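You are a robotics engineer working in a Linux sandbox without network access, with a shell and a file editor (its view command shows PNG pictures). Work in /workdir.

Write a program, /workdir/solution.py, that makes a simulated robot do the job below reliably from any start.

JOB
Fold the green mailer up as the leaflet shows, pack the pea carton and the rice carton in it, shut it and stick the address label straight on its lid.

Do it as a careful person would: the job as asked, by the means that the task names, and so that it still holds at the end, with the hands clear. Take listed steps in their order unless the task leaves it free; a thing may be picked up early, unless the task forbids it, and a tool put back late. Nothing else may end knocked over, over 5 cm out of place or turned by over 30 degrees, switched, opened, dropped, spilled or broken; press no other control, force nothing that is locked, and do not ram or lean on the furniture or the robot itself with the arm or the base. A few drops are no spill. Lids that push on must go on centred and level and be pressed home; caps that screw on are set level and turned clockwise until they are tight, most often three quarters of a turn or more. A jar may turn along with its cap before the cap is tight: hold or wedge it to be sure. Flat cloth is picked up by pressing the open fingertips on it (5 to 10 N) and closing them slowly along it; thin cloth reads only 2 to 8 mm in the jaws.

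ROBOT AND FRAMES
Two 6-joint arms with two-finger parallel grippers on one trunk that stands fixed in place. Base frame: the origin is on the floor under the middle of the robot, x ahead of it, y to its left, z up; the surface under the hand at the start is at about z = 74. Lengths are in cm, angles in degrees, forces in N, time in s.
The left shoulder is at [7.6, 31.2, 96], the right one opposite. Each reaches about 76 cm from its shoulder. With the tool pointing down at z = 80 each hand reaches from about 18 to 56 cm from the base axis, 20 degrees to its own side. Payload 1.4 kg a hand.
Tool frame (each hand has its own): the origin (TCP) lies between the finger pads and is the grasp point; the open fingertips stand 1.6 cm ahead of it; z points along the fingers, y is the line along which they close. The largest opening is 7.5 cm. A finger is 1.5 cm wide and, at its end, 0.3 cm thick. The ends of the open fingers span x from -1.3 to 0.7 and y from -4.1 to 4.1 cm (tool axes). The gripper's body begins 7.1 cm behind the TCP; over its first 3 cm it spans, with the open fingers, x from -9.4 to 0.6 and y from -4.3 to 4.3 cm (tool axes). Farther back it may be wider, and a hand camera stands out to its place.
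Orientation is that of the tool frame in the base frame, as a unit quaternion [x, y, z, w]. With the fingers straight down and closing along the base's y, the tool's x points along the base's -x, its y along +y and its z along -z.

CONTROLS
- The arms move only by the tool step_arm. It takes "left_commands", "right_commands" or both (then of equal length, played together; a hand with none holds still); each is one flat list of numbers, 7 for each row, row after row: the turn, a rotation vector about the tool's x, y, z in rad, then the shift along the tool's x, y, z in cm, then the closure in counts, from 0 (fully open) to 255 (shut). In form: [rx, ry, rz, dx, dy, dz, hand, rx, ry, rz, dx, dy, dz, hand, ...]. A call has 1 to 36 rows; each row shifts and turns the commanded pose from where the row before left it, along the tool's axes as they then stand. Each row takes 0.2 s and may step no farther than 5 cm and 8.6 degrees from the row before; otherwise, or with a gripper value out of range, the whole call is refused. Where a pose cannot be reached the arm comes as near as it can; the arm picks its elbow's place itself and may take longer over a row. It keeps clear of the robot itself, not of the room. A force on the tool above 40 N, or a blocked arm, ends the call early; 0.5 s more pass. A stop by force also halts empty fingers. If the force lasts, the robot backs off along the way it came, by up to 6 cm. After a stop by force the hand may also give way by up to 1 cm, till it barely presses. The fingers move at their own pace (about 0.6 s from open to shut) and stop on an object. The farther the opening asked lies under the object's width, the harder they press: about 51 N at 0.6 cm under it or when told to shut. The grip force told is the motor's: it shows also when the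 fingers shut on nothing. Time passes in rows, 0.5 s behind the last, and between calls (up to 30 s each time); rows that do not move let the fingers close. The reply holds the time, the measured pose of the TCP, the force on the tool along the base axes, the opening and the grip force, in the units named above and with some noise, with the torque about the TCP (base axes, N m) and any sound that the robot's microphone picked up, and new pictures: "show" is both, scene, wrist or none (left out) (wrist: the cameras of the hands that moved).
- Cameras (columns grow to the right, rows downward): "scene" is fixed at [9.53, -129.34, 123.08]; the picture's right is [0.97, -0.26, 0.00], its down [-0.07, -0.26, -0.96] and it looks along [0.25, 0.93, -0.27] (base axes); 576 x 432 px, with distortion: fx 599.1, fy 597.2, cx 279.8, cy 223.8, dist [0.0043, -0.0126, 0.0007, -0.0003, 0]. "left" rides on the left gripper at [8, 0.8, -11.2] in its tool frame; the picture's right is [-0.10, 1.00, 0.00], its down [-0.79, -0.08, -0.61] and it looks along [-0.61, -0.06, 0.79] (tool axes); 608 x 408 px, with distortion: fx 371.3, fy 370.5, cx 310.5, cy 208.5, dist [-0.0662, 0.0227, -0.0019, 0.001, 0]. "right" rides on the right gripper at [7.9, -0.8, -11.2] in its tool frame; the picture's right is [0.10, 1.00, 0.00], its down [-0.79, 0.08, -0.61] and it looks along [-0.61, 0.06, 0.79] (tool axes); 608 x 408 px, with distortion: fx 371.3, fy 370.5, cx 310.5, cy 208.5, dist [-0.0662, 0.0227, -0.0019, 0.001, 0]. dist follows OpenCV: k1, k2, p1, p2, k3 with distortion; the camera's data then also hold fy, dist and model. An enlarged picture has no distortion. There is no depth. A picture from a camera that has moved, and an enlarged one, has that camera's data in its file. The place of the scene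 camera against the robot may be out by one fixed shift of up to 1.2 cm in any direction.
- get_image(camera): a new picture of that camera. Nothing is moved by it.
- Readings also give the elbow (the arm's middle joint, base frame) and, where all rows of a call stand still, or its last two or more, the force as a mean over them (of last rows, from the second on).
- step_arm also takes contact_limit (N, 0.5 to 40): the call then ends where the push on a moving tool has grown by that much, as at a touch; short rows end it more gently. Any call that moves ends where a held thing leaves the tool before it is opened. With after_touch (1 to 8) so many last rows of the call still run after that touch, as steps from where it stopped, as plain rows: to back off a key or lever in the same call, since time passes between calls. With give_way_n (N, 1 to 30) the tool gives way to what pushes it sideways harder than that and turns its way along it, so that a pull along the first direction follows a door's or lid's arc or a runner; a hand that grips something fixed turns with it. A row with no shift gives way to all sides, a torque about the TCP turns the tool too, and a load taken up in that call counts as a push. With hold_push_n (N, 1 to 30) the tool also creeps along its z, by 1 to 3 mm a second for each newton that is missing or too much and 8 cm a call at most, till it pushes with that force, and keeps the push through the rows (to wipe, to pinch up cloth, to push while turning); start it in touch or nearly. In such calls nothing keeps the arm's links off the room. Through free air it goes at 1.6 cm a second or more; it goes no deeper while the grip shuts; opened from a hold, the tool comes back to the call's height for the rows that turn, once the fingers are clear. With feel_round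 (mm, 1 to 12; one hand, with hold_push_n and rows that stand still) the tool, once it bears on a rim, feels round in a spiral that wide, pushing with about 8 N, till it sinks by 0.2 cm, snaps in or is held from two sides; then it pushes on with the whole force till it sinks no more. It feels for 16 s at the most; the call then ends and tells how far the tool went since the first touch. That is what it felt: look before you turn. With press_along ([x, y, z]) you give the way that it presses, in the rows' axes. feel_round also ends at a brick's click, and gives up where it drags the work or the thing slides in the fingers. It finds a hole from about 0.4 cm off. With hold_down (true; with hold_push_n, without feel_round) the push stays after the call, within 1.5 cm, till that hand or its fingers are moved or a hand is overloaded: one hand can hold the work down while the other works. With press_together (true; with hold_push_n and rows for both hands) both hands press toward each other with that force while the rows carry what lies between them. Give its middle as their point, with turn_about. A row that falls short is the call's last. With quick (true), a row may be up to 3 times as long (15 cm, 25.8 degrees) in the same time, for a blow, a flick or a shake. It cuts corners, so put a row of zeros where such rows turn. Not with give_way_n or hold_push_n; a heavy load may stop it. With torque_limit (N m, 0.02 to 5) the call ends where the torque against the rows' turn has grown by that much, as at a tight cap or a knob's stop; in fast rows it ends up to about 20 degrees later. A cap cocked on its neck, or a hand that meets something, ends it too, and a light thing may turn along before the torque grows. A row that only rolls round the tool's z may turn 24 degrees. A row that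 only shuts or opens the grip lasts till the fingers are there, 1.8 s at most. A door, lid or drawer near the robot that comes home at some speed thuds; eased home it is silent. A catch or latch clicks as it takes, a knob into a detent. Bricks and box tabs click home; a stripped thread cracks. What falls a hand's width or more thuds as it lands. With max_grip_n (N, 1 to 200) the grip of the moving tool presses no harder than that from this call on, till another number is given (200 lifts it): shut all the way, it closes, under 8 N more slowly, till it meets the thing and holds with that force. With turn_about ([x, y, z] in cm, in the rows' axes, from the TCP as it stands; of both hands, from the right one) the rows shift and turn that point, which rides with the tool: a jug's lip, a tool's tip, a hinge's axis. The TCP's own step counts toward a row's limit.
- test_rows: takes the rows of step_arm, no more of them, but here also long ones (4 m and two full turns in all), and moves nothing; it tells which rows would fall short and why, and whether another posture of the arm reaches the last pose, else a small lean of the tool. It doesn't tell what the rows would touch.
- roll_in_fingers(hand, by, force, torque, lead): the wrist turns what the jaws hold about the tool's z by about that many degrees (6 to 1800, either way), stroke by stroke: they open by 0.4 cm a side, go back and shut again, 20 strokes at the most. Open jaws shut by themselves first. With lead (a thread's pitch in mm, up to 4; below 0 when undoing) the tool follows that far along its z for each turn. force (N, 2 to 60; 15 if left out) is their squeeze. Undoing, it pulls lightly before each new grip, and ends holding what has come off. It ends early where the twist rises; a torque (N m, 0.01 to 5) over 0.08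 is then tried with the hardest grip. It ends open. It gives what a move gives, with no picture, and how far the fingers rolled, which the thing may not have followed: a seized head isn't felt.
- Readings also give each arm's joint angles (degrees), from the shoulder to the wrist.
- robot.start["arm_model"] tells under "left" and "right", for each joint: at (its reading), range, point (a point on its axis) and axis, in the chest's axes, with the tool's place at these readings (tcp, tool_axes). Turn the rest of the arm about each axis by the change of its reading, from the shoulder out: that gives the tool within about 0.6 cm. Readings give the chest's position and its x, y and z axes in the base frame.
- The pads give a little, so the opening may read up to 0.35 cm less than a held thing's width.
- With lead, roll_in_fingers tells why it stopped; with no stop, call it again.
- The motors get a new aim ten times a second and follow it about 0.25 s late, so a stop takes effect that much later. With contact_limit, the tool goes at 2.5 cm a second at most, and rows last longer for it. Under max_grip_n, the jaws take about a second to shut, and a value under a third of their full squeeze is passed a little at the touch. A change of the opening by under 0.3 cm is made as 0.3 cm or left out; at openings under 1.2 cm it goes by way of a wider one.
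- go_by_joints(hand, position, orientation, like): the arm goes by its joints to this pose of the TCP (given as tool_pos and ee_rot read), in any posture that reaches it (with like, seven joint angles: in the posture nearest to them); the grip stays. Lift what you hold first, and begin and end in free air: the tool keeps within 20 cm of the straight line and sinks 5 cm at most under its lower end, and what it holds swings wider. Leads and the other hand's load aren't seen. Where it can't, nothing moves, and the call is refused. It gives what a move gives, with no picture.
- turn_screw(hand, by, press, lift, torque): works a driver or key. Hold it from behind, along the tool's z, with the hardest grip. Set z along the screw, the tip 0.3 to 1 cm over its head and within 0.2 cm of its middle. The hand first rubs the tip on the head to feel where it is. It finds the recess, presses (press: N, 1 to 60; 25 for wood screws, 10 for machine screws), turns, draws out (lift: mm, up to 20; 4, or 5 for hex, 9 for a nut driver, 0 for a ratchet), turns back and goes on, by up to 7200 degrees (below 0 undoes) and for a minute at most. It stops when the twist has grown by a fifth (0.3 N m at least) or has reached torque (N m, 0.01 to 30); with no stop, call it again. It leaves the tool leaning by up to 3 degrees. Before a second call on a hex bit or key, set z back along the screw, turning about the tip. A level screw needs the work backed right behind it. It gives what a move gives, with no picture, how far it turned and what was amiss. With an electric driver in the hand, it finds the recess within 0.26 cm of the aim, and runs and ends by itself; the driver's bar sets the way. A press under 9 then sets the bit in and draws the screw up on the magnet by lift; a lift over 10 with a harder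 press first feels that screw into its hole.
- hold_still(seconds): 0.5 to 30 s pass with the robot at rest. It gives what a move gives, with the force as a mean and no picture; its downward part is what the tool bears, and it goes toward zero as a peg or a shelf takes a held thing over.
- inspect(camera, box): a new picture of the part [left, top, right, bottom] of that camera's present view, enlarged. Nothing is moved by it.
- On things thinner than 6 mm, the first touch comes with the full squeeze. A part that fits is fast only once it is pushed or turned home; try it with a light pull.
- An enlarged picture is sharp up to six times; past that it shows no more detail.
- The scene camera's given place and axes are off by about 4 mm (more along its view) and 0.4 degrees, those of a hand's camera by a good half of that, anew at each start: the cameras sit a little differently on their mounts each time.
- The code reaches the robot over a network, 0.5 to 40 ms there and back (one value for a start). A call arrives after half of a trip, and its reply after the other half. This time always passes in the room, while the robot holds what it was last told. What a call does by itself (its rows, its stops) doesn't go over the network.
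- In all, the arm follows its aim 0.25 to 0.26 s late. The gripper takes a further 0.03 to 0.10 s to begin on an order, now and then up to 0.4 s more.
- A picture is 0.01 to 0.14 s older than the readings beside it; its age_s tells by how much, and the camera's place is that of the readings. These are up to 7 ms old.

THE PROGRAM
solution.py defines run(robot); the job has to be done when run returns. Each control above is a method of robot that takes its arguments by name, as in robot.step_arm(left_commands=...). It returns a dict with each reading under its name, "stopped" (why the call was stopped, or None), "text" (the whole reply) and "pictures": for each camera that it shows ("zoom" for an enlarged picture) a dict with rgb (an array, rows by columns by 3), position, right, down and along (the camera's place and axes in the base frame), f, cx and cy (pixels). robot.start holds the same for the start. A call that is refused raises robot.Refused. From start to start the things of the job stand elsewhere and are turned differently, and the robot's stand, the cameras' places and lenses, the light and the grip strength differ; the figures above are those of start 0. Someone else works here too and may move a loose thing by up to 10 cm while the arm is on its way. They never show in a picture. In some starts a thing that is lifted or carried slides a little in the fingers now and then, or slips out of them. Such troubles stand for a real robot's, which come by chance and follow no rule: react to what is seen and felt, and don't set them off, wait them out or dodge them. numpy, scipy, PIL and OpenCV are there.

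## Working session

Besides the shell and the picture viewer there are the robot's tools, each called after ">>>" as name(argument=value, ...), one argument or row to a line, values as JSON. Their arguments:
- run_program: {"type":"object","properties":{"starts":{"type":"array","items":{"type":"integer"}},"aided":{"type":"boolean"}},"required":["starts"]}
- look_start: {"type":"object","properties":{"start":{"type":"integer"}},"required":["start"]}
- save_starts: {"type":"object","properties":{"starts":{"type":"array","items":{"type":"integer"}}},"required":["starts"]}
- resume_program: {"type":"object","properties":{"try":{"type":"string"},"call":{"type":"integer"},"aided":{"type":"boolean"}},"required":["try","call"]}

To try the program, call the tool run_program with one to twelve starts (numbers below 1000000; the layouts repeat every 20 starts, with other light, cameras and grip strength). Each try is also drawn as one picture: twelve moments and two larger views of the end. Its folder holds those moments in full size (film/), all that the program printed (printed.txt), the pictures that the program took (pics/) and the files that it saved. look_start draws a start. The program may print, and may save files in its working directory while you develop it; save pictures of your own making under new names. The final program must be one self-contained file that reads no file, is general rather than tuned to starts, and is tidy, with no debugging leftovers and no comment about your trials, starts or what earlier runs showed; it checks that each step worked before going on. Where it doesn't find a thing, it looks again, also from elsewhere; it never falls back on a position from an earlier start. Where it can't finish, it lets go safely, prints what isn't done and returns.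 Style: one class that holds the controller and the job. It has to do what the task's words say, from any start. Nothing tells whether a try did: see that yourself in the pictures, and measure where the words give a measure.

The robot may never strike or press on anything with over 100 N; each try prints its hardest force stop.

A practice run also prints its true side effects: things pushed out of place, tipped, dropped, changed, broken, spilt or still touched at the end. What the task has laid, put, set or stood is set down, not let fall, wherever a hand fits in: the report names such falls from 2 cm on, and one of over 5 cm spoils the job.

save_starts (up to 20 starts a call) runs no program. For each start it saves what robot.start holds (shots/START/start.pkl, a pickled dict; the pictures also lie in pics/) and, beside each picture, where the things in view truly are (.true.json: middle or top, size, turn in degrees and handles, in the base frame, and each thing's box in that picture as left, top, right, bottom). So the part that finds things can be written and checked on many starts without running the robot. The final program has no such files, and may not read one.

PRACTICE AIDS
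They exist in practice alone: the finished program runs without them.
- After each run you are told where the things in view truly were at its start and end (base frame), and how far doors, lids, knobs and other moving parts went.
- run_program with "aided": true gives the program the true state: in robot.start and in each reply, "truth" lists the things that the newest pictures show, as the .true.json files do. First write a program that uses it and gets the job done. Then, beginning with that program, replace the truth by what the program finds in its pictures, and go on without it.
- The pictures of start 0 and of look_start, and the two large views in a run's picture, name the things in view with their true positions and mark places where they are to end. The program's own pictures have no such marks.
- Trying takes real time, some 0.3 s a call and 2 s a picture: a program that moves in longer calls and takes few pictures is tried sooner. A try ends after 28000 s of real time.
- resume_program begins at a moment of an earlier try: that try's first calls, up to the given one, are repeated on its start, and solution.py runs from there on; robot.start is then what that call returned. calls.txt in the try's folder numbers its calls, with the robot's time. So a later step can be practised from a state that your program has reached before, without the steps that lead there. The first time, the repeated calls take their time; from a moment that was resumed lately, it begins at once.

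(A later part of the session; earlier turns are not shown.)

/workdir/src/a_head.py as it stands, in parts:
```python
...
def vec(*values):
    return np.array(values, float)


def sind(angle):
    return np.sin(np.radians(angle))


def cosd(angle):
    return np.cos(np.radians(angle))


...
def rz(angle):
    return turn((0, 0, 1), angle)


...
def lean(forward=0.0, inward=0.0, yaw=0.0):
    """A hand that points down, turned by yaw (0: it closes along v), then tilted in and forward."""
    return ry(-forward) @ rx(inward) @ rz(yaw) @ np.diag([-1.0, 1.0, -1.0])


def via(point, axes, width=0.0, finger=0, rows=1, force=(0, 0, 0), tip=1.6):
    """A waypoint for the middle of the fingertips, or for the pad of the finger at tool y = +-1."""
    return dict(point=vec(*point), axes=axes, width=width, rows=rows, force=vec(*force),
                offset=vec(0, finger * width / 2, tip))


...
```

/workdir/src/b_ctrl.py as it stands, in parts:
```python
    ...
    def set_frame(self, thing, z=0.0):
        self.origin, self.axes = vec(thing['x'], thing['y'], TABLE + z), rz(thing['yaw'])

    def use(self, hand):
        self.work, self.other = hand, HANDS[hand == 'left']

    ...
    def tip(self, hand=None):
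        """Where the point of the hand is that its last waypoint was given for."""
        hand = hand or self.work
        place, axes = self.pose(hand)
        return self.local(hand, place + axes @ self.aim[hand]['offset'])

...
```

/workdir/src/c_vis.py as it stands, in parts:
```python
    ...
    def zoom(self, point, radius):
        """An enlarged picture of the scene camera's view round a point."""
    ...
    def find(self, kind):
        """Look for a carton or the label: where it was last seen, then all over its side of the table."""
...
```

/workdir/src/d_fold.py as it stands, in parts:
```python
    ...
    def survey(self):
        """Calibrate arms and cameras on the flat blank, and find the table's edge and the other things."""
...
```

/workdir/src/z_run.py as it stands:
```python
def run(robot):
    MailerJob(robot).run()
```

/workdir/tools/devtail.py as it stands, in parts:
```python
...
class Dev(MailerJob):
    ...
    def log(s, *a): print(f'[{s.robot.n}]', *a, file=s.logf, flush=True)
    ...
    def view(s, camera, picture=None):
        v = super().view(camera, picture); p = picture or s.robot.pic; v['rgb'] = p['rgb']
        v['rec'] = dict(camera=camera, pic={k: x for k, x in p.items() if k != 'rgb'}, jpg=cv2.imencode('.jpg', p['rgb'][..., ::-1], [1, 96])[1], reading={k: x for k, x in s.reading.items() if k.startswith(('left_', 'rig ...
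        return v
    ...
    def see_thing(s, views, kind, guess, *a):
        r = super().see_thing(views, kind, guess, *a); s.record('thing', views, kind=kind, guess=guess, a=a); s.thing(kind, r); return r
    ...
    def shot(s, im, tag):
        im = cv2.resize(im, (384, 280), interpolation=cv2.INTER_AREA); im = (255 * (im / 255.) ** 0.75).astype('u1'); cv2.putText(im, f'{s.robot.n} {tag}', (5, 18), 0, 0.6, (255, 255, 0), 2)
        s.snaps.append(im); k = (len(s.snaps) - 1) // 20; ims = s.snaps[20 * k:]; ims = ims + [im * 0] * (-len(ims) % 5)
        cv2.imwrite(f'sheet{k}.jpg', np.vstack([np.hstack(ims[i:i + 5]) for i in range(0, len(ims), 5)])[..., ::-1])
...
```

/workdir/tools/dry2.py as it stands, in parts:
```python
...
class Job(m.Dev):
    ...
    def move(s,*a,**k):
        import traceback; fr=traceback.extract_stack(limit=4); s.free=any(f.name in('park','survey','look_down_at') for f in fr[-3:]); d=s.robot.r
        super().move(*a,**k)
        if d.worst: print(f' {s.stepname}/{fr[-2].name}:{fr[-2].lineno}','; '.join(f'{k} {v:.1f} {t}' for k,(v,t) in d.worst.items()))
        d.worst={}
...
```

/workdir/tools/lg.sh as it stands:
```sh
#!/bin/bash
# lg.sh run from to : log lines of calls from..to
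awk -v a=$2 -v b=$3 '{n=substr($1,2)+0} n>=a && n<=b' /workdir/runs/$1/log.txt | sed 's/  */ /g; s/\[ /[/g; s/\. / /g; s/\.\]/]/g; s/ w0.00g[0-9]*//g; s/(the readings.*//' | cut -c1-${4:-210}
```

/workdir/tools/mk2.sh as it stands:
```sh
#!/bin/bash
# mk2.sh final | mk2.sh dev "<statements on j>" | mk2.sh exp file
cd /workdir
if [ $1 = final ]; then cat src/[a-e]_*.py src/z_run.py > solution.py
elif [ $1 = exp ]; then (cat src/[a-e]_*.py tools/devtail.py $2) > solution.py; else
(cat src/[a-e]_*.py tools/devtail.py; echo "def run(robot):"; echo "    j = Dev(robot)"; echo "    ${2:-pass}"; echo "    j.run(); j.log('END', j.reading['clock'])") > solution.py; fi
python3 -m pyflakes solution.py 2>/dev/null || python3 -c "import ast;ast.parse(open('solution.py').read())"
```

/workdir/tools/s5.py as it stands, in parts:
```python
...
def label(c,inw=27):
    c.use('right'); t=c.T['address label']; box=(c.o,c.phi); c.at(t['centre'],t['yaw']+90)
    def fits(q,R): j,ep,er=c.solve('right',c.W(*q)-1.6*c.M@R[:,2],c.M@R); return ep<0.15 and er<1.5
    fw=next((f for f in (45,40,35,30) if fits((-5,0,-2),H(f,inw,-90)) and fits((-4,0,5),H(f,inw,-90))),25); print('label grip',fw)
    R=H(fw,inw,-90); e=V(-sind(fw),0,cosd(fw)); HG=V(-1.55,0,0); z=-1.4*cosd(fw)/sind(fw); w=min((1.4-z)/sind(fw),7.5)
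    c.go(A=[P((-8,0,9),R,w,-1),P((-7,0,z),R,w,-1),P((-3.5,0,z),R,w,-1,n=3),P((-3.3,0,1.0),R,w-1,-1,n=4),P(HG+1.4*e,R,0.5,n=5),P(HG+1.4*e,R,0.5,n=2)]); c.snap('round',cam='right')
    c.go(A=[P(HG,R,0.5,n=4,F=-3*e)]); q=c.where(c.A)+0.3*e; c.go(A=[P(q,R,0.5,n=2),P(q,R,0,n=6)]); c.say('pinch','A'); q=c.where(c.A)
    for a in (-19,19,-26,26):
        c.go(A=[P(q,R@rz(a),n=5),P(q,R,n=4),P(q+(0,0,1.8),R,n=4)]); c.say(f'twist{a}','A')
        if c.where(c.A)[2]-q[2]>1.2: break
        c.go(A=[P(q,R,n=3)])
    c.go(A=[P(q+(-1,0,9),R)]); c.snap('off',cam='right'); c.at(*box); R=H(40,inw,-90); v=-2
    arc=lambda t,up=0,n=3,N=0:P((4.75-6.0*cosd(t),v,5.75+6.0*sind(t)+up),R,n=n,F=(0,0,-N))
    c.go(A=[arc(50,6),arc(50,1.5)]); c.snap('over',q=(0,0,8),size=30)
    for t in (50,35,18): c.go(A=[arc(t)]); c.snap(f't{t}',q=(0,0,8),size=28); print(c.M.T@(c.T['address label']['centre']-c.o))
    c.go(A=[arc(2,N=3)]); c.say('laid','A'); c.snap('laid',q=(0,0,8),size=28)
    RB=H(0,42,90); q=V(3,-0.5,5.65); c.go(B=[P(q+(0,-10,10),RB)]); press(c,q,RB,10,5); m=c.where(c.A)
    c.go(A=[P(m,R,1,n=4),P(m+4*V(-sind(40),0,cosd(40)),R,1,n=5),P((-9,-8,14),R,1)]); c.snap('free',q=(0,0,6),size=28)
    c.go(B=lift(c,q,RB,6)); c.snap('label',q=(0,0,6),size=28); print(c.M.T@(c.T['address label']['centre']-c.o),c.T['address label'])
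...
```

```bash
cd /workdir; cat src/c_vis.py
```

```text
    # ------------------------------------------------------------------ vision

    def view(self, camera, picture=None):
        """A picture, undistorted and white-balanced as on the flat blank, with its calibrated camera."""
        if picture is None and camera == 'scene':
            picture = self.zoom(self.origin + self.axes @ vec(5, 0, 5), 31)
        elif picture is None:
            picture = self.robot.get_image(camera=camera)['pictures'][camera]
        lens = np.array([[picture['f'], 0, picture['cx']],
                         [0, picture.get('fy', picture['f']), picture['cy']], [0, 0, 1]], float)
        rgb = picture['rgb']
        if np.any(picture.get('dist', 0)):
            rgb = cv2.undistort(rgb, lens, vec(*picture['dist']))
        rgb = cv2.GaussianBlur(rgb.astype(np.float32), (0, 0), 0.9) + 4
        card = (rgb[..., 1] > 1.2 * rgb[..., 0]) & (rgb[..., 1] > 1.1 * rgb[..., 2])
        if self.edge is None and card.sum() > 4000:
            gain = CARD_COLOUR / np.median(rgb[card], axis=0)
            self.gain[camera] = gain / gain.mean()
        red, green, blue = np.moveaxis(rgb * self.gain[camera].astype(np.float32), -1, 0)
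        warmth, light = (red - blue) / (red + blue), (red + green + blue) / 3
        wood = warmth > 0.18
        view = dict(camera=camera, lens=lens, warmth=warmth, greenness=(green - red) / (green + red),
                    blueness=(blue - green) / (blue + green), maps={}, pale=0.155,
                    light=light / np.median(light[wood] if wood.sum() > 4000 else light))
        return dict(view, **self.camera_pose(camera, picture))

    def zoom(self, point, radius):
        """An enlarged picture of the scene camera's view round a point."""
        scene, way = self.scene, point - self.scene['position']
        scale = scene['f'] / max(way @ scene['along'], 30)
        height, width = scene['rgb'].shape[:2]
        half = vec(1, height / width) * min(radius * scale, width / 2)
        middle = vec(scene['cx'], scene['cy']) + scale * vec(way @ scene['right'], way @ scene['down'])
        middle = np.clip(middle, half, vec(width, height) - half)
        box = [int(value) for value in (*(middle - half), *(middle + half))]
        return self.robot.inspect(camera='scene', box=box)['pictures']['zoom']

    def camera_pose(self, camera, picture):
        """The camera's true pose, and how a shift and a turn of it depend on the calibration."""
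        place = vec(*picture['position'])
        axes = Rotation.from_matrix(np.array([picture['right'], picture['down'], picture['along']]).T).as_matrix()
        slot, jacobian = SLOT[camera], np.zeros((6, len(SPREAD)))
        if camera == 'scene':
            error = self.calibration[slot:slot + 6]
            jacobian[:, slot:slot + 6] = np.eye(6)
            place = place + error[:3]
            return dict(place=place, axes=spin(error[3:]) @ axes, pivot=place, jacobian=jacobian,
                        noise=np.repeat([0.05, 0.02], 3))
        (read_place, read_axes), (tcp, tool) = self.read_pose(camera), self.pose(camera)
        mount = self.calibration[slot + 6:slot + 12]
        place = tcp + tool @ (read_axes.T @ (place - read_place) + mount[:3])
        jacobian[:, slot:slot + 6] = self.slopes(camera, self.read_joints(camera))
        jacobian[:3, slot:slot + 6] -= self.slopes(camera, HOME)[:3]
        jacobian[:3, slot + 12:slot + 15] = np.eye(3)
        jacobian[:3, slot + 6:slot + 9] = jacobian[3:, slot + 9:slot + 12] = tool
        jacobian[:3, slot + 9:slot + 12] = np.radians(np.cross(tool.T, tcp - place)).T
        return dict(place=place, axes=tool @ spin(mount[3:]) @ read_axes.T @ axes, pivot=tcp, jacobian=jacobian,
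                    noise=np.repeat([0.1, 0.25], 3))

    @staticmethod
    def colours(view, kind):
        """Maps of a view: above 0 on the thing's colour; and 1 on it, -1 beside it, 0 where it may be hidden."""
        if kind not in view['maps']:
            warmth, light, greenness = view['warmth'], view['light'], view['greenness']
            if kind == 'mailer':
                inside = np.minimum(greenness - 0.04, -2 * view['blueness'] - 0.04)
            elif kind == 'rice':
                inside = np.minimum(warmth - 0.35, greenness + 0.14)
            elif kind == 'pea':
                inside = np.min([view['pale'] - warmth, warmth, (light - 0.8) / 4, 0.05 - greenness], axis=0)
            else:
                inside = np.minimum(0.09 - warmth, (light - 1.1) / 6)
            if kind != 'mailer':
                inside = cv2.morphologyEx(cv2.medianBlur(inside, 3), cv2.MORPH_CLOSE, np.ones((13, 13), np.uint8))
            clear = (warmth > view['pale'] + 0.01) | (light > 0.95) | (kind == 'label')
            if kind != 'mailer':
                clear |= greenness > 0.1
            view['maps'][kind] = inside, np.where(inside > 0, 1, -1.0 * clear).astype(np.float32)
        return view['maps'][kind]

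    @staticmethod
    def project(view, points, error=np.zeros(6)):
        """Pixels of points, for the camera shifted and turned about its pivot by error."""
        turned = spin(error[3:])
        place = view['pivot'] + error[:3] + turned @ (view['place'] - view['pivot'])
        seen = (points - place) @ (turned @ view['axes'] @ view['lens'].T)
        return np.clip(seen[..., :2] / np.maximum(seen[..., 2:], 1e-3), -3000, 3000)

    @staticmethod
    def sample(image, pixels, outside=0.0):
        pixels = pixels.astype(np.float32)
        return cv2.remap(image, pixels[..., 0], pixels[..., 1], cv2.INTER_LINEAR,
                         borderMode=cv2.BORDER_CONSTANT, borderValue=outside)

    @staticmethod
    def faces(kind, state):
        """The flat faces of a thing as (axes, origin, face)."""
        axes = rz(state['yaw']) @ ry(state.get('pitch', 0)) @ rx(state.get('roll', 0))
        origin = vec(state['x'], state['y'], TABLE + state['z'])
        if kind == 'label':
            return [(axes, origin, LABEL_FACE), (axes @ ry(state.get('bend', 0)), origin, LABEL_END)]
        if kind != 'mailer':
            return [(axes @ turned, origin + axes @ offset, flat) for turned, offset, flat in CARTON_FACES]
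        placed = {None: (axes, origin)}
        for name, (parent, point, axis, _) in PANELS.items():
            axes, origin = placed[parent]
            folded = turn(axis, state.get(name, 0))
            placed[name] = axes @ folded, origin + axes @ (point - folded @ point)
        return [(*placed[name], panel[3]) for name, panel in PANELS.items()]

    def silhouette(self, view, faces, error=np.zeros(6)):
        mask = np.zeros(view['light'].shape, np.uint8)
        for axes, origin, (corners, _, _) in faces:
            pixels = self.project(view, corners @ axes.T + origin, error)
            cv2.fillPoly(mask, [(8 * pixels).astype(np.int32)], 1, shift=3)
        return mask

    def cover(self, views, kind, state):
        """Areas in cm2 of the thing (of a carton, its top) that have its colour, and that clearly have not."""
        faces, areas = self.faces(kind, state)[:1 if kind in ('pea', 'rice') else None], np.zeros(2)
        middle = vec(self.mailer['x'], self.mailer['y'], TABLE) if kind == 'mailer' else faces[0][1]
        for view in views:
            evidence = self.colours(view, kind)[1][self.silhouette(view, faces) > 0]
            scale = np.linalg.norm(middle - view['place']) / view['lens'][0, 0]
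            areas += scale ** 2 * vec((evidence > 0).sum(), (evidence < 0).sum())
        return areas

    def locate(self, views, state, span, swing):
        """Try the mailer at all places within span and all turns within swing; give the best."""
        faces, centre = self.faces('mailer', state), vec(state['x'], state['y'], 0)
        points = np.vstack([(0.8 * flat[1] + 0.2 * flat[0].mean(0)) @ axes.T + origin for axes, origin, flat in faces])
        points = points[::1 + len(points) // 160] - centre
        steps = np.arange(-span, span + 0.1, 1.5)
        shifts = np.array([(x, y, 0) for x in steps for y in steps])
        best = []
        for angle in np.arange(-swing, swing + 0.1, 6):
            tried = (points @ rz(angle).T + centre)[None] + shifts[:, None]
            score = -0.003 * np.linalg.norm(shifts, axis=1)
            for view in views:
                score += self.sample(self.colours(view, 'mailer')[1], self.project(view, tried)).mean(1)
            x, y, _ = centre + shifts[score.argmax()]
            best.append(dict(state, x=x, y=y, yaw=state['yaw'] + angle))
        return max(best, key=lambda tried: self.cover(views, 'mailer', tried) @ (1, -1))

    def patches(self, view, kind, z):
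        """Small patches of a carton's or the label's colour on the table, as states; the largest first."""
        xs = np.arange(self.edge + 2, self.edge + 42, 0.25)
        ys = np.arange(-70, -12, 0.25) if kind == 'label' else np.arange(5, 68, 0.25)
        grid = np.stack([*np.meshgrid(xs, ys), np.full((len(ys), len(xs)), TABLE + z + 0.7 * (kind != 'label'))], -1)
        evidence = self.sample(self.colours(view, kind)[1], self.project(view, grid))
        solid = cv2.morphologyEx(np.uint8(evidence > 0), cv2.MORPH_OPEN, np.ones((5, 5)))
        count, parts = cv2.connectedComponents(solid)
        patches = []
        for part in (np.uint8(parts == index) for index in range(1, count)):
            ring = evidence[cv2.dilate(part, np.ones((13, 13))) > cv2.dilate(part, np.ones((5, 5)))]
            if 8 < part.sum() / 16 < 130 and part.sum() == part[1:-1, 1:-1].sum() and (ring < 0).mean() > 0.4:
                centre, size, yaw = cv2.minAreaRect(np.float32(grid[part > 0][:, :2]))
                yaw = (yaw + 45) % 90 - 45 if kind == 'label' else yaw + 90 * (size[1] > size[0])
                x, y, _ = vec(*centre, 0) - rz(yaw) @ vec(1.55 * (kind == 'label'), 0, 0)
                patches.append((int(part.sum()), dict(x=x, y=y, z=z, yaw=yaw)))
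        return [state for _, state in sorted(patches, key=lambda patch: -patch[0])]

    def edge_offsets(self, view, kind, faces, error, reach):
        """For each rim point on the outline: how far out, in cm, the picture shows the thing's edge."""
        sides = [np.sign((view['place'] - origin) @ axes[:, 2]) for axes, origin, _ in faces]
        skin = 0.15 * (kind == 'mailer')

        def rim(placed):
            return np.vstack([flat[1] @ axes.T + origin + skin * side * axes[:, 2]
                              for (axes, origin, flat), side in zip(placed, sides)])

        points = rim(faces)
        pixels = self.project(view, points, error)
        along = np.vstack([side * flat[2] @ axes.T for (axes, _, flat), side in zip(faces, sides)])
        along = self.project(view, points + 0.05 * along, error) - pixels
        normals = along[:, ::-1] * (-1, 1) / (np.linalg.norm(along, axis=1, keepdims=True) + 1e-9)
        scale = view['lens'][0, 0] / np.linalg.norm(points - view['place'], axis=1)

        def outward(image, distances, outside=0.0):
            return self.sample(image, pixels[:, None] + normals[:, None] * distances[..., None], outside)

        mask = self.silhouette(view, faces, error).astype(np.float32)
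        on_outline = (outward(mask, 1.5 + scale[:, None] * vec(0.15, 0.45), 1.0) < 0.3).all(1)
        inside, evidence = self.colours(view, kind)
        distances = np.maximum(reach * scale, 5)[:, None] * np.linspace(-1, 1, 41)
        margin = np.maximum(0.2 * scale, 2.5)[:, None]
        level = outward(inside, distances)
        edge = ((level[:, :-1] > 0) & (level[:, 1:] <= 0) & (outward(evidence, distances - margin)[:, :-1] > 0.9)
                & (outward(evidence, distances + margin)[:, 1:] < -0.9))
        each, nearest = np.arange(len(points)), np.where(edge, np.abs(distances[:, :-1]), 1e9).argmin(1)
        share = level[each, nearest] / (level[each, nearest] - level[each, nearest + 1] + 1e-9)
        offsets = (distances[each, nearest] + share * (distances[:, 1] - distances[:, 0])) / scale
        seen = on_outline & edge[each, nearest]

        def moved(placed, camera_error):
            return (((self.project(view, rim(placed), camera_error) - pixels) * normals).sum(1) / scale)[seen]

        return offsets[seen], moved

    def fit(self, views, kind, state, free, learn=False):
        """Fit the thing's outline to the views. free: the numbers of its state that may change -> their spread.

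        Gives the new state, the spread that is left in those numbers and how many rim points agree.
        With learn, what the views tell about the cameras and the arms goes into the calibration.
        """
        names, count = list(free), len(free)
        jacobian = np.vstack([view['jacobian'] for view in views])
        cameras = jacobian @ self.covariance @ jacobian.T + np.diag(np.hstack([view['noise'] for view in views]) ** 2)
        prior = np.diag(np.r_[1 / vec(*free.values()) ** 2, np.zeros(len(cameras))])
        prior[count:, count:] = np.linalg.inv(cameras)
        start = np.r_[[state.get(name, 0) for name in names], np.zeros(len(cameras))]
        values, nudge = start.copy(), 0.05
        for reach in (5, 5, 4, 3) * learn + (2.5, 2, 1.5, 1, 0.7, 0.5, 0.4, 0.4):
            state = dict(state, **dict(zip(names, values)))
            faces = self.faces(kind, state)
            nudged = [self.faces(kind, dict(state, **{name: state[name] + nudge})) for name in names]
            normal, gradient, agreeing = prior.copy(), prior @ (start - values), 0
            for index, view in enumerate(views):
                slot = slice(count + 6 * index, count + 6 * index + 6)
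                offsets, moved = self.edge_offsets(view, kind, faces, values[slot], reach)
                slopes = np.zeros((len(values), len(offsets)))
                slopes[:count] = [moved(placed, values[slot]) / nudge for placed in nudged]
                slopes[slot] = [moved(faces, values[slot] + nudge * unit) / nudge for unit in np.eye(6)]
                weights = 1 / (1 + (offsets / (0.3 * reach)) ** 2) / (0.1 + 0.3 * reach) ** 2
                normal += (slopes * weights) @ slopes.T
                gradient += slopes @ (weights * offsets)
                agreeing += (np.abs(offsets) < 0.2).sum()
            values = values + np.linalg.solve(normal, gradient)
        left = np.linalg.inv(normal)
        if learn and agreeing > 120:
            gain = self.covariance @ jacobian.T @ prior[count:, count:]
            self.calibration = self.calibration + gain @ values[count:]
            self.covariance = self.covariance - gain @ (cameras - left[count:, count:]) @ gain.T
        return dict(state, **dict(zip(names, values))), dict(zip(names, np.sqrt(np.diag(left)))), agreeing

    def see_mailer(self, views, angles, span=12, swing=30, learn=False):
        """Update the mailer's pose, and the creases in angles (name -> least and greatest angle)."""
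        if self.mailer.get('left inner', 0) > 60:
            contents = [(rz(self.mailer['yaw']), vec(self.mailer['x'], self.mailer['y'], TABLE + z), CONTENTS_FACE)
                        for z in (0.3, 3.1, LID_TOP)]
            for view in views:
                evidence = self.colours(view, 'mailer')[1]
                evidence[(self.silhouette(view, contents) > 0) & (evidence < 0)] = 0

        def score(state):
            return self.cover(views, 'mailer', state) @ (1, -1)

        guesses = [dict(self.mailer, base=0)]
        if 5 < self.mailer.get('back', 0) < 60:
            guesses.append(dict(self.mailer, base=self.mailer['back']))
        moved = max((self.locate(views, guess, span, swing) for guess in guesses), key=score)
        state = max(guesses, key=score)
        if np.hypot(moved['x'] - state['x'], moved['y'] - state['y']) > 2 or abs(moved['yaw'] - state['yaw']) > 7:
            state = max(state, moved, key=score)
        for name in 2 * list(angles):
            tried = np.r_[state.get(name, 0), np.arange(angles[name][0], angles[name][1] + 1, 10)]
            state[name] = max(tried, key=lambda angle: score(dict(state, **{name: angle}))
                              - 0.04 * abs(angle - self.mailer.get(name, 0)))
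        free = dict(x=5, y=5, yaw=10, **dict.fromkeys([*angles, *['base', 'back'] * bool(state['base'])], 10))
        state, _, agreeing = self.fit(views, 'mailer', state, free, learn)
        green, missing = self.cover(views, 'mailer', state)
        if agreeing <= 120 if learn else agreeing < 40 or missing > 0.4 * green:
            return False
        self.mailer = dict(state, yaw=(state['yaw'] + 180) % 360 - 180)
        self.set_frame(self.mailer)
        return True

    def look(self, **expected):
        """Park the hands and measure the mailer, with the creases that the present step may have changed.

        Where it isn't seen, look again from higher up. A blank that has rocked back is tipped down again.
        """
        self.mailer.update(expected)
        self.park()
        for higher in (None, via((-8, -16, 26), lean(0, 0, 20), 7.5), via((2, -22, 28), lean(10, 0, 60), 7.5), None):
            if higher:
                self.both([higher, dict(higher, rows=3)])
            if not self.see_mailer([self.view(camera) for camera in SLOT], self.loose, *((21, 60) if higher else ())):
                continue
            if self.mailer['base'] < 5:
                return
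            pressing = lean(10, 20, 80)
            self.move(right=[via((1.5, -18.5, 9), pressing), via((1.5, -18.5, 0.3), pressing, rows=12),
                             via((1.5, -18.5, 0.3), pressing, rows=3, force=(0, 0, -3)),
                             via((1.5, -18.5, 3), pressing, rows=4)])
            self.park()
        raise RuntimeError('the mailer is not to be seen')

    def glance(self):
        """Measure the mailer from where the hands are; keep its last pose if it is hidden."""
        self.see_mailer([self.view(self.work), self.view('scene')], {}, 3, 6)

    def see_thing(self, views, kind, guess, least=18):
        """A carton or the label near the guess, if at least so many points of its rim show; else None."""
        for view in views if kind == 'pea' else ():
            # Glare pales the wood, so the limit is set halfway between the carton and what lies round it.
            mask = self.silhouette(view, self.faces(kind, guess))
            ring = cv2.dilate(mask, np.ones((41, 41))) > mask
            if mask.any() and ring.any():
                middle = (np.median(view['warmth'][mask > 0]) + np.median(view['warmth'][ring])) / 2
                view.update(pale=np.clip(middle, 0.1, 0.155), maps={})
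        state, doubt, agreeing = self.fit(views, kind, guess, dict(x=3, y=3, yaw=15, z=0.1))
        coloured, missing = self.cover(views, kind, state)
        sure = agreeing >= least and max(doubt['x'], doubt['y']) < 0.5
        return state if sure and coloured > 20 and missing < 0.25 * coloured else None

    def look_down_at(self, hand, x, y, z):
        """A view from this hand of a place on the table. The arm keeps away from the table's ends."""
        choices = []
        for yaw in range(0, 91, 30):
            self.set_frame(dict(x=x, y=y, yaw=yaw if hand == 'left' else -yaw))
            for back in (4.5, 9, 15):
                point = self.in_base(hand, via((-back, 0, 19.5 + z), lean(1.2 * (back - 4.5)), 7.5))
                miss, joints = self.shortfall(hand, point)
                choices.append((miss + 0.005 * yaw + 0.1 * back + max(0, 0.9 - joints[2]) * 3
                                + 0.3 * max(0, abs(point['place'][1]) - 42), point))
        point = min(choices, key=lambda choice: choice[0])[1]
        self.move(**{hand: [point, dict(point, rows=4)]})
        return self.view(hand)

    def find(self, kind):
        """Look for a carton or the label: where it was last seen, then all over its side of the table."""
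        hand, side, z = ('right', -1, FEEDER_TOP) if kind == 'label' else ('left', 1, 0.9 + CARTON[2] / 2)
        places = [(self.edge + ahead, side * y) for ahead, y in ((15, 38), (27, 34), (7, 36), (18, 50), (20, 20))]
        places[:0] = [(self.found[name]['x'], self.found[name]['y']) for name in (kind, 'pea' * (kind == 'rice'))
                      if name in self.found]
        for x, y in places:
            for _ in range(2):
                view = self.look_down_at(hand, x, y, z)
                patches = self.patches(view, kind, z)
                for patch in patches:
                    state = self.see_thing([view], kind, patch, 28)
                    if state:
                        self.found[kind] = state
                        return state
                if not patches:
                    break
                x, y = patches[0]['x'], np.clip(patches[0]['y'], -56, 52)
        raise RuntimeError(f'the {kind} is not to be seen')

    def find_table_edge(self, views):
        """The x of the table's front edge, where the warm wood ends."""
        xs = np.arange(12, 44, 0.25)
        grid = np.array([[(x, y, TABLE) for y in np.arange(-36, 37, 1.5)] for x in xs])
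        steps = []
        for view in views:
            pixels = self.project(view, grid)
            warmth = self.sample(view['warmth'], pixels, np.nan)
            card = self.sample(view['greenness'], pixels) > 0
            gripper = (self.sample(view['light'], pixels) < 0.8) & (warmth < 0.15) & (pixels[..., 1] > 150)
            warmth[card | gripper] = np.nan
            steps.append(np.clip(warmth[6:] - warmth[:-6], -0.1, 0.1))
        steps = np.hstack(steps)
        score = np.nansum(steps, 1) / (np.isfinite(steps).sum(1) + 20)
        if score.max() < 0.025:
            return xs[0]
        return float(np.median(xs[3:-3][score > 0.8 * score.max()]))
```

```bash
cd /workdir; tools/lg.sh 077_start111 313 345 200 | head -60; grep -n "def peel" -A40 tools/s5.py | head -90
```

```text
[313] LOOK True err 0.09 0.08 0.4 lid=95 tf=80 b=0 || true fw=89? bw=89? tf=56? lbe=90 lfe=90 lw=90 lt=86 li=94 lG=92 rbe=90? rfe=90 rw=90 rt=80 ri=99 rG=91 | 44.5 -9.7 8
[313] DONE shut_lid fw=89? bw=89? tf=56? lbe=90 lfe=90 lw=90 lt=86 li=94 lG=92 rbe=90? rfe=90 rw=90 rt=80 ri=99 rG=91 | 44.5 -9.7 8
[313] STEP 15 stick_label 0 t 634.2 real 895
[314] stick_label L[-4 -25.1 17 ] d[0 -0.1 0 ] F[2 3 1] w7.50g0 a0 R[-3 -26 19] d[0 -0 0] F[0 0 1] w7.50g0 a0
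[315] look_down_at R[-7.7 -4.6 27.9] d[0.1 -0.1 0 ] F[1 3 2] w7.50g0 a0
[316] THING label err [-0.19 0.02 0.08] 0.1 true [39.5, -47.9, 82.4] -90.0 0 {}
[317] peel_label R[-5.5 -0.1 1.9] d[0 -0.1 -0.1] F[-1 -1 2] w4.00g0 a0
[318] THING label err [-0.34 0.06 0.15] 0.8 true [39.5, -47.9, 82.4] -90.0 0 {}
[319] peel_label R[-0.9 -0 0.8] d[-0 -0 -0.1] F[-2 1 2] w0.60g0 a1
[320] peel_label R[-0.9 0.2 0.9] d[-0 0.2 0.1] F[0 1 0] w0.02g55 a1
[321] peel_label R[-0.9 0.1 1.1] d[0 -0.1 -1.6] F[5 -5 -12] w0.02g55 a1
[322] peel_label R[-0.9 0.1 0.9] d[-0 -0.1 -0 ] F[1 0 1] w0.02g55 a1
[323] peel_label R[-0.9 0.2 1.1] d[0 0 -1.6] F[4 -2 -10] w0.02g55 a1
[324] peel_label R[-0.8 0.2 0.9] d[0.1 0 -0 ] F[0 -2 3] w0.02g55 a1
[325] peel_label R[-0.9 0.3 1.1] d[-0 0.1 -1.6] F[5 0 -10] w0.02g55 a2
[326] peel_label R[-0.9 0.2 0.9] d[-0 0 -0] F[0 0 2] w0.02g55 a1
[327] peel_label R[-0.6 0.2 1.1] d[0.3 0 -1.6] F[4 1 -11] w0.02g55 a2
[328] peel_label R[-0.7 0.2 0.9] d[0.2 0 0 ] F[-1 5 2] w0.02g55 a1
[329] peel_label R[-6 -0.1 10.1] d[-0 -0.1 0.1] F[1 -1 -2] w2.04g0 a0
[329] FAILED stick_label fw=89? bw=89? lid=91? tf=88? lbe=90? lfe=90? lw=90? lt=86? li=94? lG=92? rbe=90? rfe=90? rw=90? rt=80? ri=99? rG=91? | 44.5 -9.7 8
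[329] STEP 15 stick_label 1 t 675.7 real 968
[330] stick_label L[-4 -25.2 16.9] d[-0 -0.2 -0.1] F[1 1 0] w7.50g0 a0 R[-2.9 -26.1 18.9] d[0.1 -0.1 -0.1] F[-5 1 -2] w7.50g0 a0
[331] look_down_at R[-7.7 -4.5 27.8] d[0.1 -0 -0.1] F[1 2 0] w7.50g0 a0
[332] THING label err [-0.23 -0 0.08] -0.2 true [39.8, -47.9, 82.4] -91.0 0 {}
[333] peel_label R[-5.4 -0.1 2 ] d[0.1 -0.1 0 ] F[0 0 2] w4.00g0 a0
[334] THING label err [-0.36 -0.02 0.14] 0.6 true [39.8, -47.9, 82.4] -91.0 0 {}
[335] peel_label R[-0.8 -0.2 0.8] d[0.1 -0.2 -0.1] F[0 1 2] w0.60g0 a1
[336] peel_label R[-0.7 -0.2 0.7] d[0.1 -0.1 -0 ] F[-1 2 1] w0.02g55 a0
[337] peel_label R[-0.7 -0.2 0.9] d[0 0 -1.6] F[4 1 -9] w0.02g55 a2
[338] peel_label R[-0.6 -0.3 0.7] d[0.1 -0 -0 ] F[0 2 3] w0.02g55 a1
[339] peel_label R[-0.5 -0.1 0.9] d[0.2 0.1 -1.6] F[5 -1 -11] w0.03g55 a1
[340] peel_label R[-0.5 -0.2 0.7] d[0.2 0 -0 ] F[2 1 3] w0.02g55 a0
[341] peel_label R[-0.4 0 0.9] d[0.3 0.3 -1.6] F[5 2 -10] w0.02g55 a2
[342] peel_label R[-0.4 -0 0.7] d[0.3 0.2 -0 ] F[2 0 2] w0.03g56 a2
[343] peel_label R[-0.2 -0.2 0.9] d[0.5 0 -1.6] F[6 0 -10] w0.03g55 a1
[344] peel_label R[-0.2 -0.3 0.7] d[0.5 -0 -0 ] F[2 1 1] w0.02g55 a0
[345] peel_label R[-6.1 -0.1 10.2] d[-0.1 -0.1 0.2] F[1 2 -2] w2.02g0 a0
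[345] FAILED stick_label fw=89? bw=89? lid=91? tf=88? lbe=90? lfe=90? lw=90? lt=86? li=94? lG=92? rbe=90? rfe=90? rw=90? rt=80? ri=99? rG=91? | 44.5 -9.7 8
```

```bash
cd /workdir; python3 - <<'E'
import json,glob
for s in range(20):
    T={}
    for f in glob.glob(f'shots/{s}/**/*.true.json',recursive=True):
        d=json.load(open(f)); 
        for t in (d if isinstance(d,list) else d.get('things',[])): T[t['name']]=t
    print(s,[(n,t.get('centre'),t.get('yaw'),t.get('size')) for n,t in T.items() if 'label' in n and 'mailer' not in n])
E
```

```text
0 [('address label', [36.8, -44.4, 82.4], -67.0, [10.0, 9.2, 0.0])]
1 [('address label', [38.3, -44.3, 82.4], -71.0, [10.0, 9.2, 0.0])]
2 [('address label', [46.7, -54.3, 82.4], -76.0, [10.0, 9.2, 0.0])]
3 [('address label', [44.4, -45.5, 82.4], -83.0, [10.0, 9.2, 0.0])]
4 [('address label', [36.8, -47.6, 82.4], -98.0, [10.0, 9.2, 0.0])]
5 [('address label', [40.6, -31.2, 82.4], -94.0, [10.0, 9.2, 0.0]), ('label feeder', [44.3, -31.5, 78.6], -94.0, [12.0, 11.8, 7.5])]
6 [('address label', [34.8, -32.7, 82.4], -98.0, [10.0, 9.2, 0.0])]
7 [('address label', [36.1, -44.1, 82.4], -85.0, [10.0, 9.2, 0.0])]
8 [('address label', [29.2, -31.1, 82.4], -91.0, [10.0, 9.2, 0.0]), ('label feeder', [32.9, -31.2, 78.6], -91.0, [12.0, 11.8, 7.5]), ('parcel label board', [37.8, -31.3, 75.9], -91.0, [17.0, 32.0, 3.9])]
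9 [('address label', [34.0, -52.8, 82.4], -65.0, [10.0, 9.2, 0.0])]
10 [('address label', [40.6, -35.3, 82.4], -80.0, [10.0, 9.2, 0.0])]
11 [('address label', [39.5, -47.9, 82.4], -90.0, [10.0, 9.2, 0.0])]
12 [('address label', [48.2, -39.6, 82.4], -85.0, [10.0, 9.2, 0.0])]
13 [('address label', [36.0, -38.4, 82.4], -79.0, [10.0, 9.2, 0.0]), ('label feeder', [39.6, -37.7, 78.6], -79.0, [12.0, 11.8, 7.5]), ('parcel label board', [44.4, -36.7, 75.9], -79.0, [17.0, 32.0, 3.9])]
14 [('address label', [31.7, -35.3, 82.4], -71.0, [10.0, 9.2, 0.0])]
15 [('address label', [39.0, -48.1, 82.4], -83.0, [10.0, 9.2, 0.0])]
16 [('address label', [42.6, -47.6, 82.4], -83.0, [10.0, 9.2, 0.0])]
17 [('address label', [38.2, -43.4, 82.4], -81.0, [10.0, 9.2, 0.0])]
18 [('address label', [31.6, -37.1, 82.4], -79.0, [10.0, 9.2, 0.0])]
19 [('address label', [36.8, -31.3, 82.4], -93.0, [10.0, 9.2, 0.0])]
```

```bash
cd /workdir; cat > tools/e_lab.py <<'E'
class Lab(Dev):
    def tr(s, tag, size=9):
        s.zoom(s.origin + s.axes @ vec(1, 0, 0), size); s.shot(s.robot.pic['rgb'], tag)
        t = s.robot.T.get('address label'); f = s.robot.T.get('label feeder')
        s.log('TR', tag, t and (t['centre'], t['yaw'], t.get('tilt')), 'T', s.reading['right_ft_torque'], 'snd', [l for l in s.reading['text'].split('\n') if 'heard' in l or 'sound' in l])
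    def pinch(s, v, deep, forward=45):
        label = s.find('label'); s.set_frame(label, label['z'])
        axes, back = lean(forward, 27, -90), vec(-sind(forward), 0, cosd(forward))
        low = -1.4 * cosd(forward) / sind(forward); width = min((1.4 - low) / sind(forward), 7.5)
        s.move([via((-6, 0, 10), axes, width, -1), via((-5.5, 0, 2), axes, width, -1, 4)])
        seen = s.see_thing([s.view('right')], 'label', label) or label
        s.set_frame(seen, seen['z']); V = vec(0, v, 0)
        s.move([via(V + (-5, 0, low), axes, width, -1, 2), via(V + (-1.95, 0, low), axes, width, -1, 3),
                via(V + (-1.75, 0, 1), axes, width - 1, -1, 4), via(V + 1.4 * back, axes, 0.6, rows=5)]
               + ([via(V + 0.3 * back, axes, 0.5, rows=4, force=-3 * back), via(V + 0.3 * back, axes, 0.5, rows=2, force=-3 * back)] if deep else [via(V + 1.2 * back, axes, 0.6, rows=2, force=-back)]))
        point = s.tip() + 0.2 * deep * back
        s.move([via(point, axes, 0.6, rows=2), via(point, axes, rows=6)])
        s.P, s.A, s.B = s.tip(), axes, back; s.tr(f'pinch {v} {deep}')
    def lift(s, tag):
        s.move([via(s.P, s.A, rows=4), via(s.P + (0, 0, 1.8), s.A, rows=4), via(s.P + (0, 0, 1.8), s.A, rows=2)])
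        free = s.tip()[2] - s.P[2] > 1.2; s.tr('lift ' + tag)
        print(tag, 'FREE' if free else 'stuck')
        if free: s.move([via(s.P + (-1, 0, 7), s.A)]); s.tr('up', 14); raise StopIteration
        s.move([via(s.P, s.A, rows=3)])
    def twist(s, a):
        s.move([via(s.P, s.A @ rz(a), rows=5), via(s.P, s.A @ rz(a), rows=2)]); s.tr(f'twist {a}'); s.lift(f'twist{a}')
    def let(s):
        s.move([via(s.P, s.A, 2, rows=4), via(s.P + 5 * s.B, s.A, 2, rows=3), via((-6, 0, 10), s.A, 2)])
def run(robot):
    j = Lab(robot); j.survey(); j.use('right')
    L = j.found['label']; c = vec(L['x'] + 1.5, L['y'])
    plans = {(36.8, -44.4): [(0, 1)], (44.4, -45.5): [(-3.3, 1)], (34.8, -32.7): [(0, 0), (0, 1)], (40.6, -35.3): [(3.3, 0), (3.3, 1)], (39, -48.1): [(-3.3, 0), (-1.7, 0)], (31.6, -37.1): [(-1.7, 0), (-1.7, 1)]}
    plan = plans[min(plans, key=lambda k: np.linalg.norm(c - k))]
    try:
        for v, deep in plan:
            j.pinch(v, deep); j.lift(f'v{v} d{deep} plain')
            for a in (-10, -19, 19): j.twist(a)
            j.let()
    except StopIteration: pass
E
tools/mk2.sh exp tools/e_lab.py
```

```text
(no output)
```

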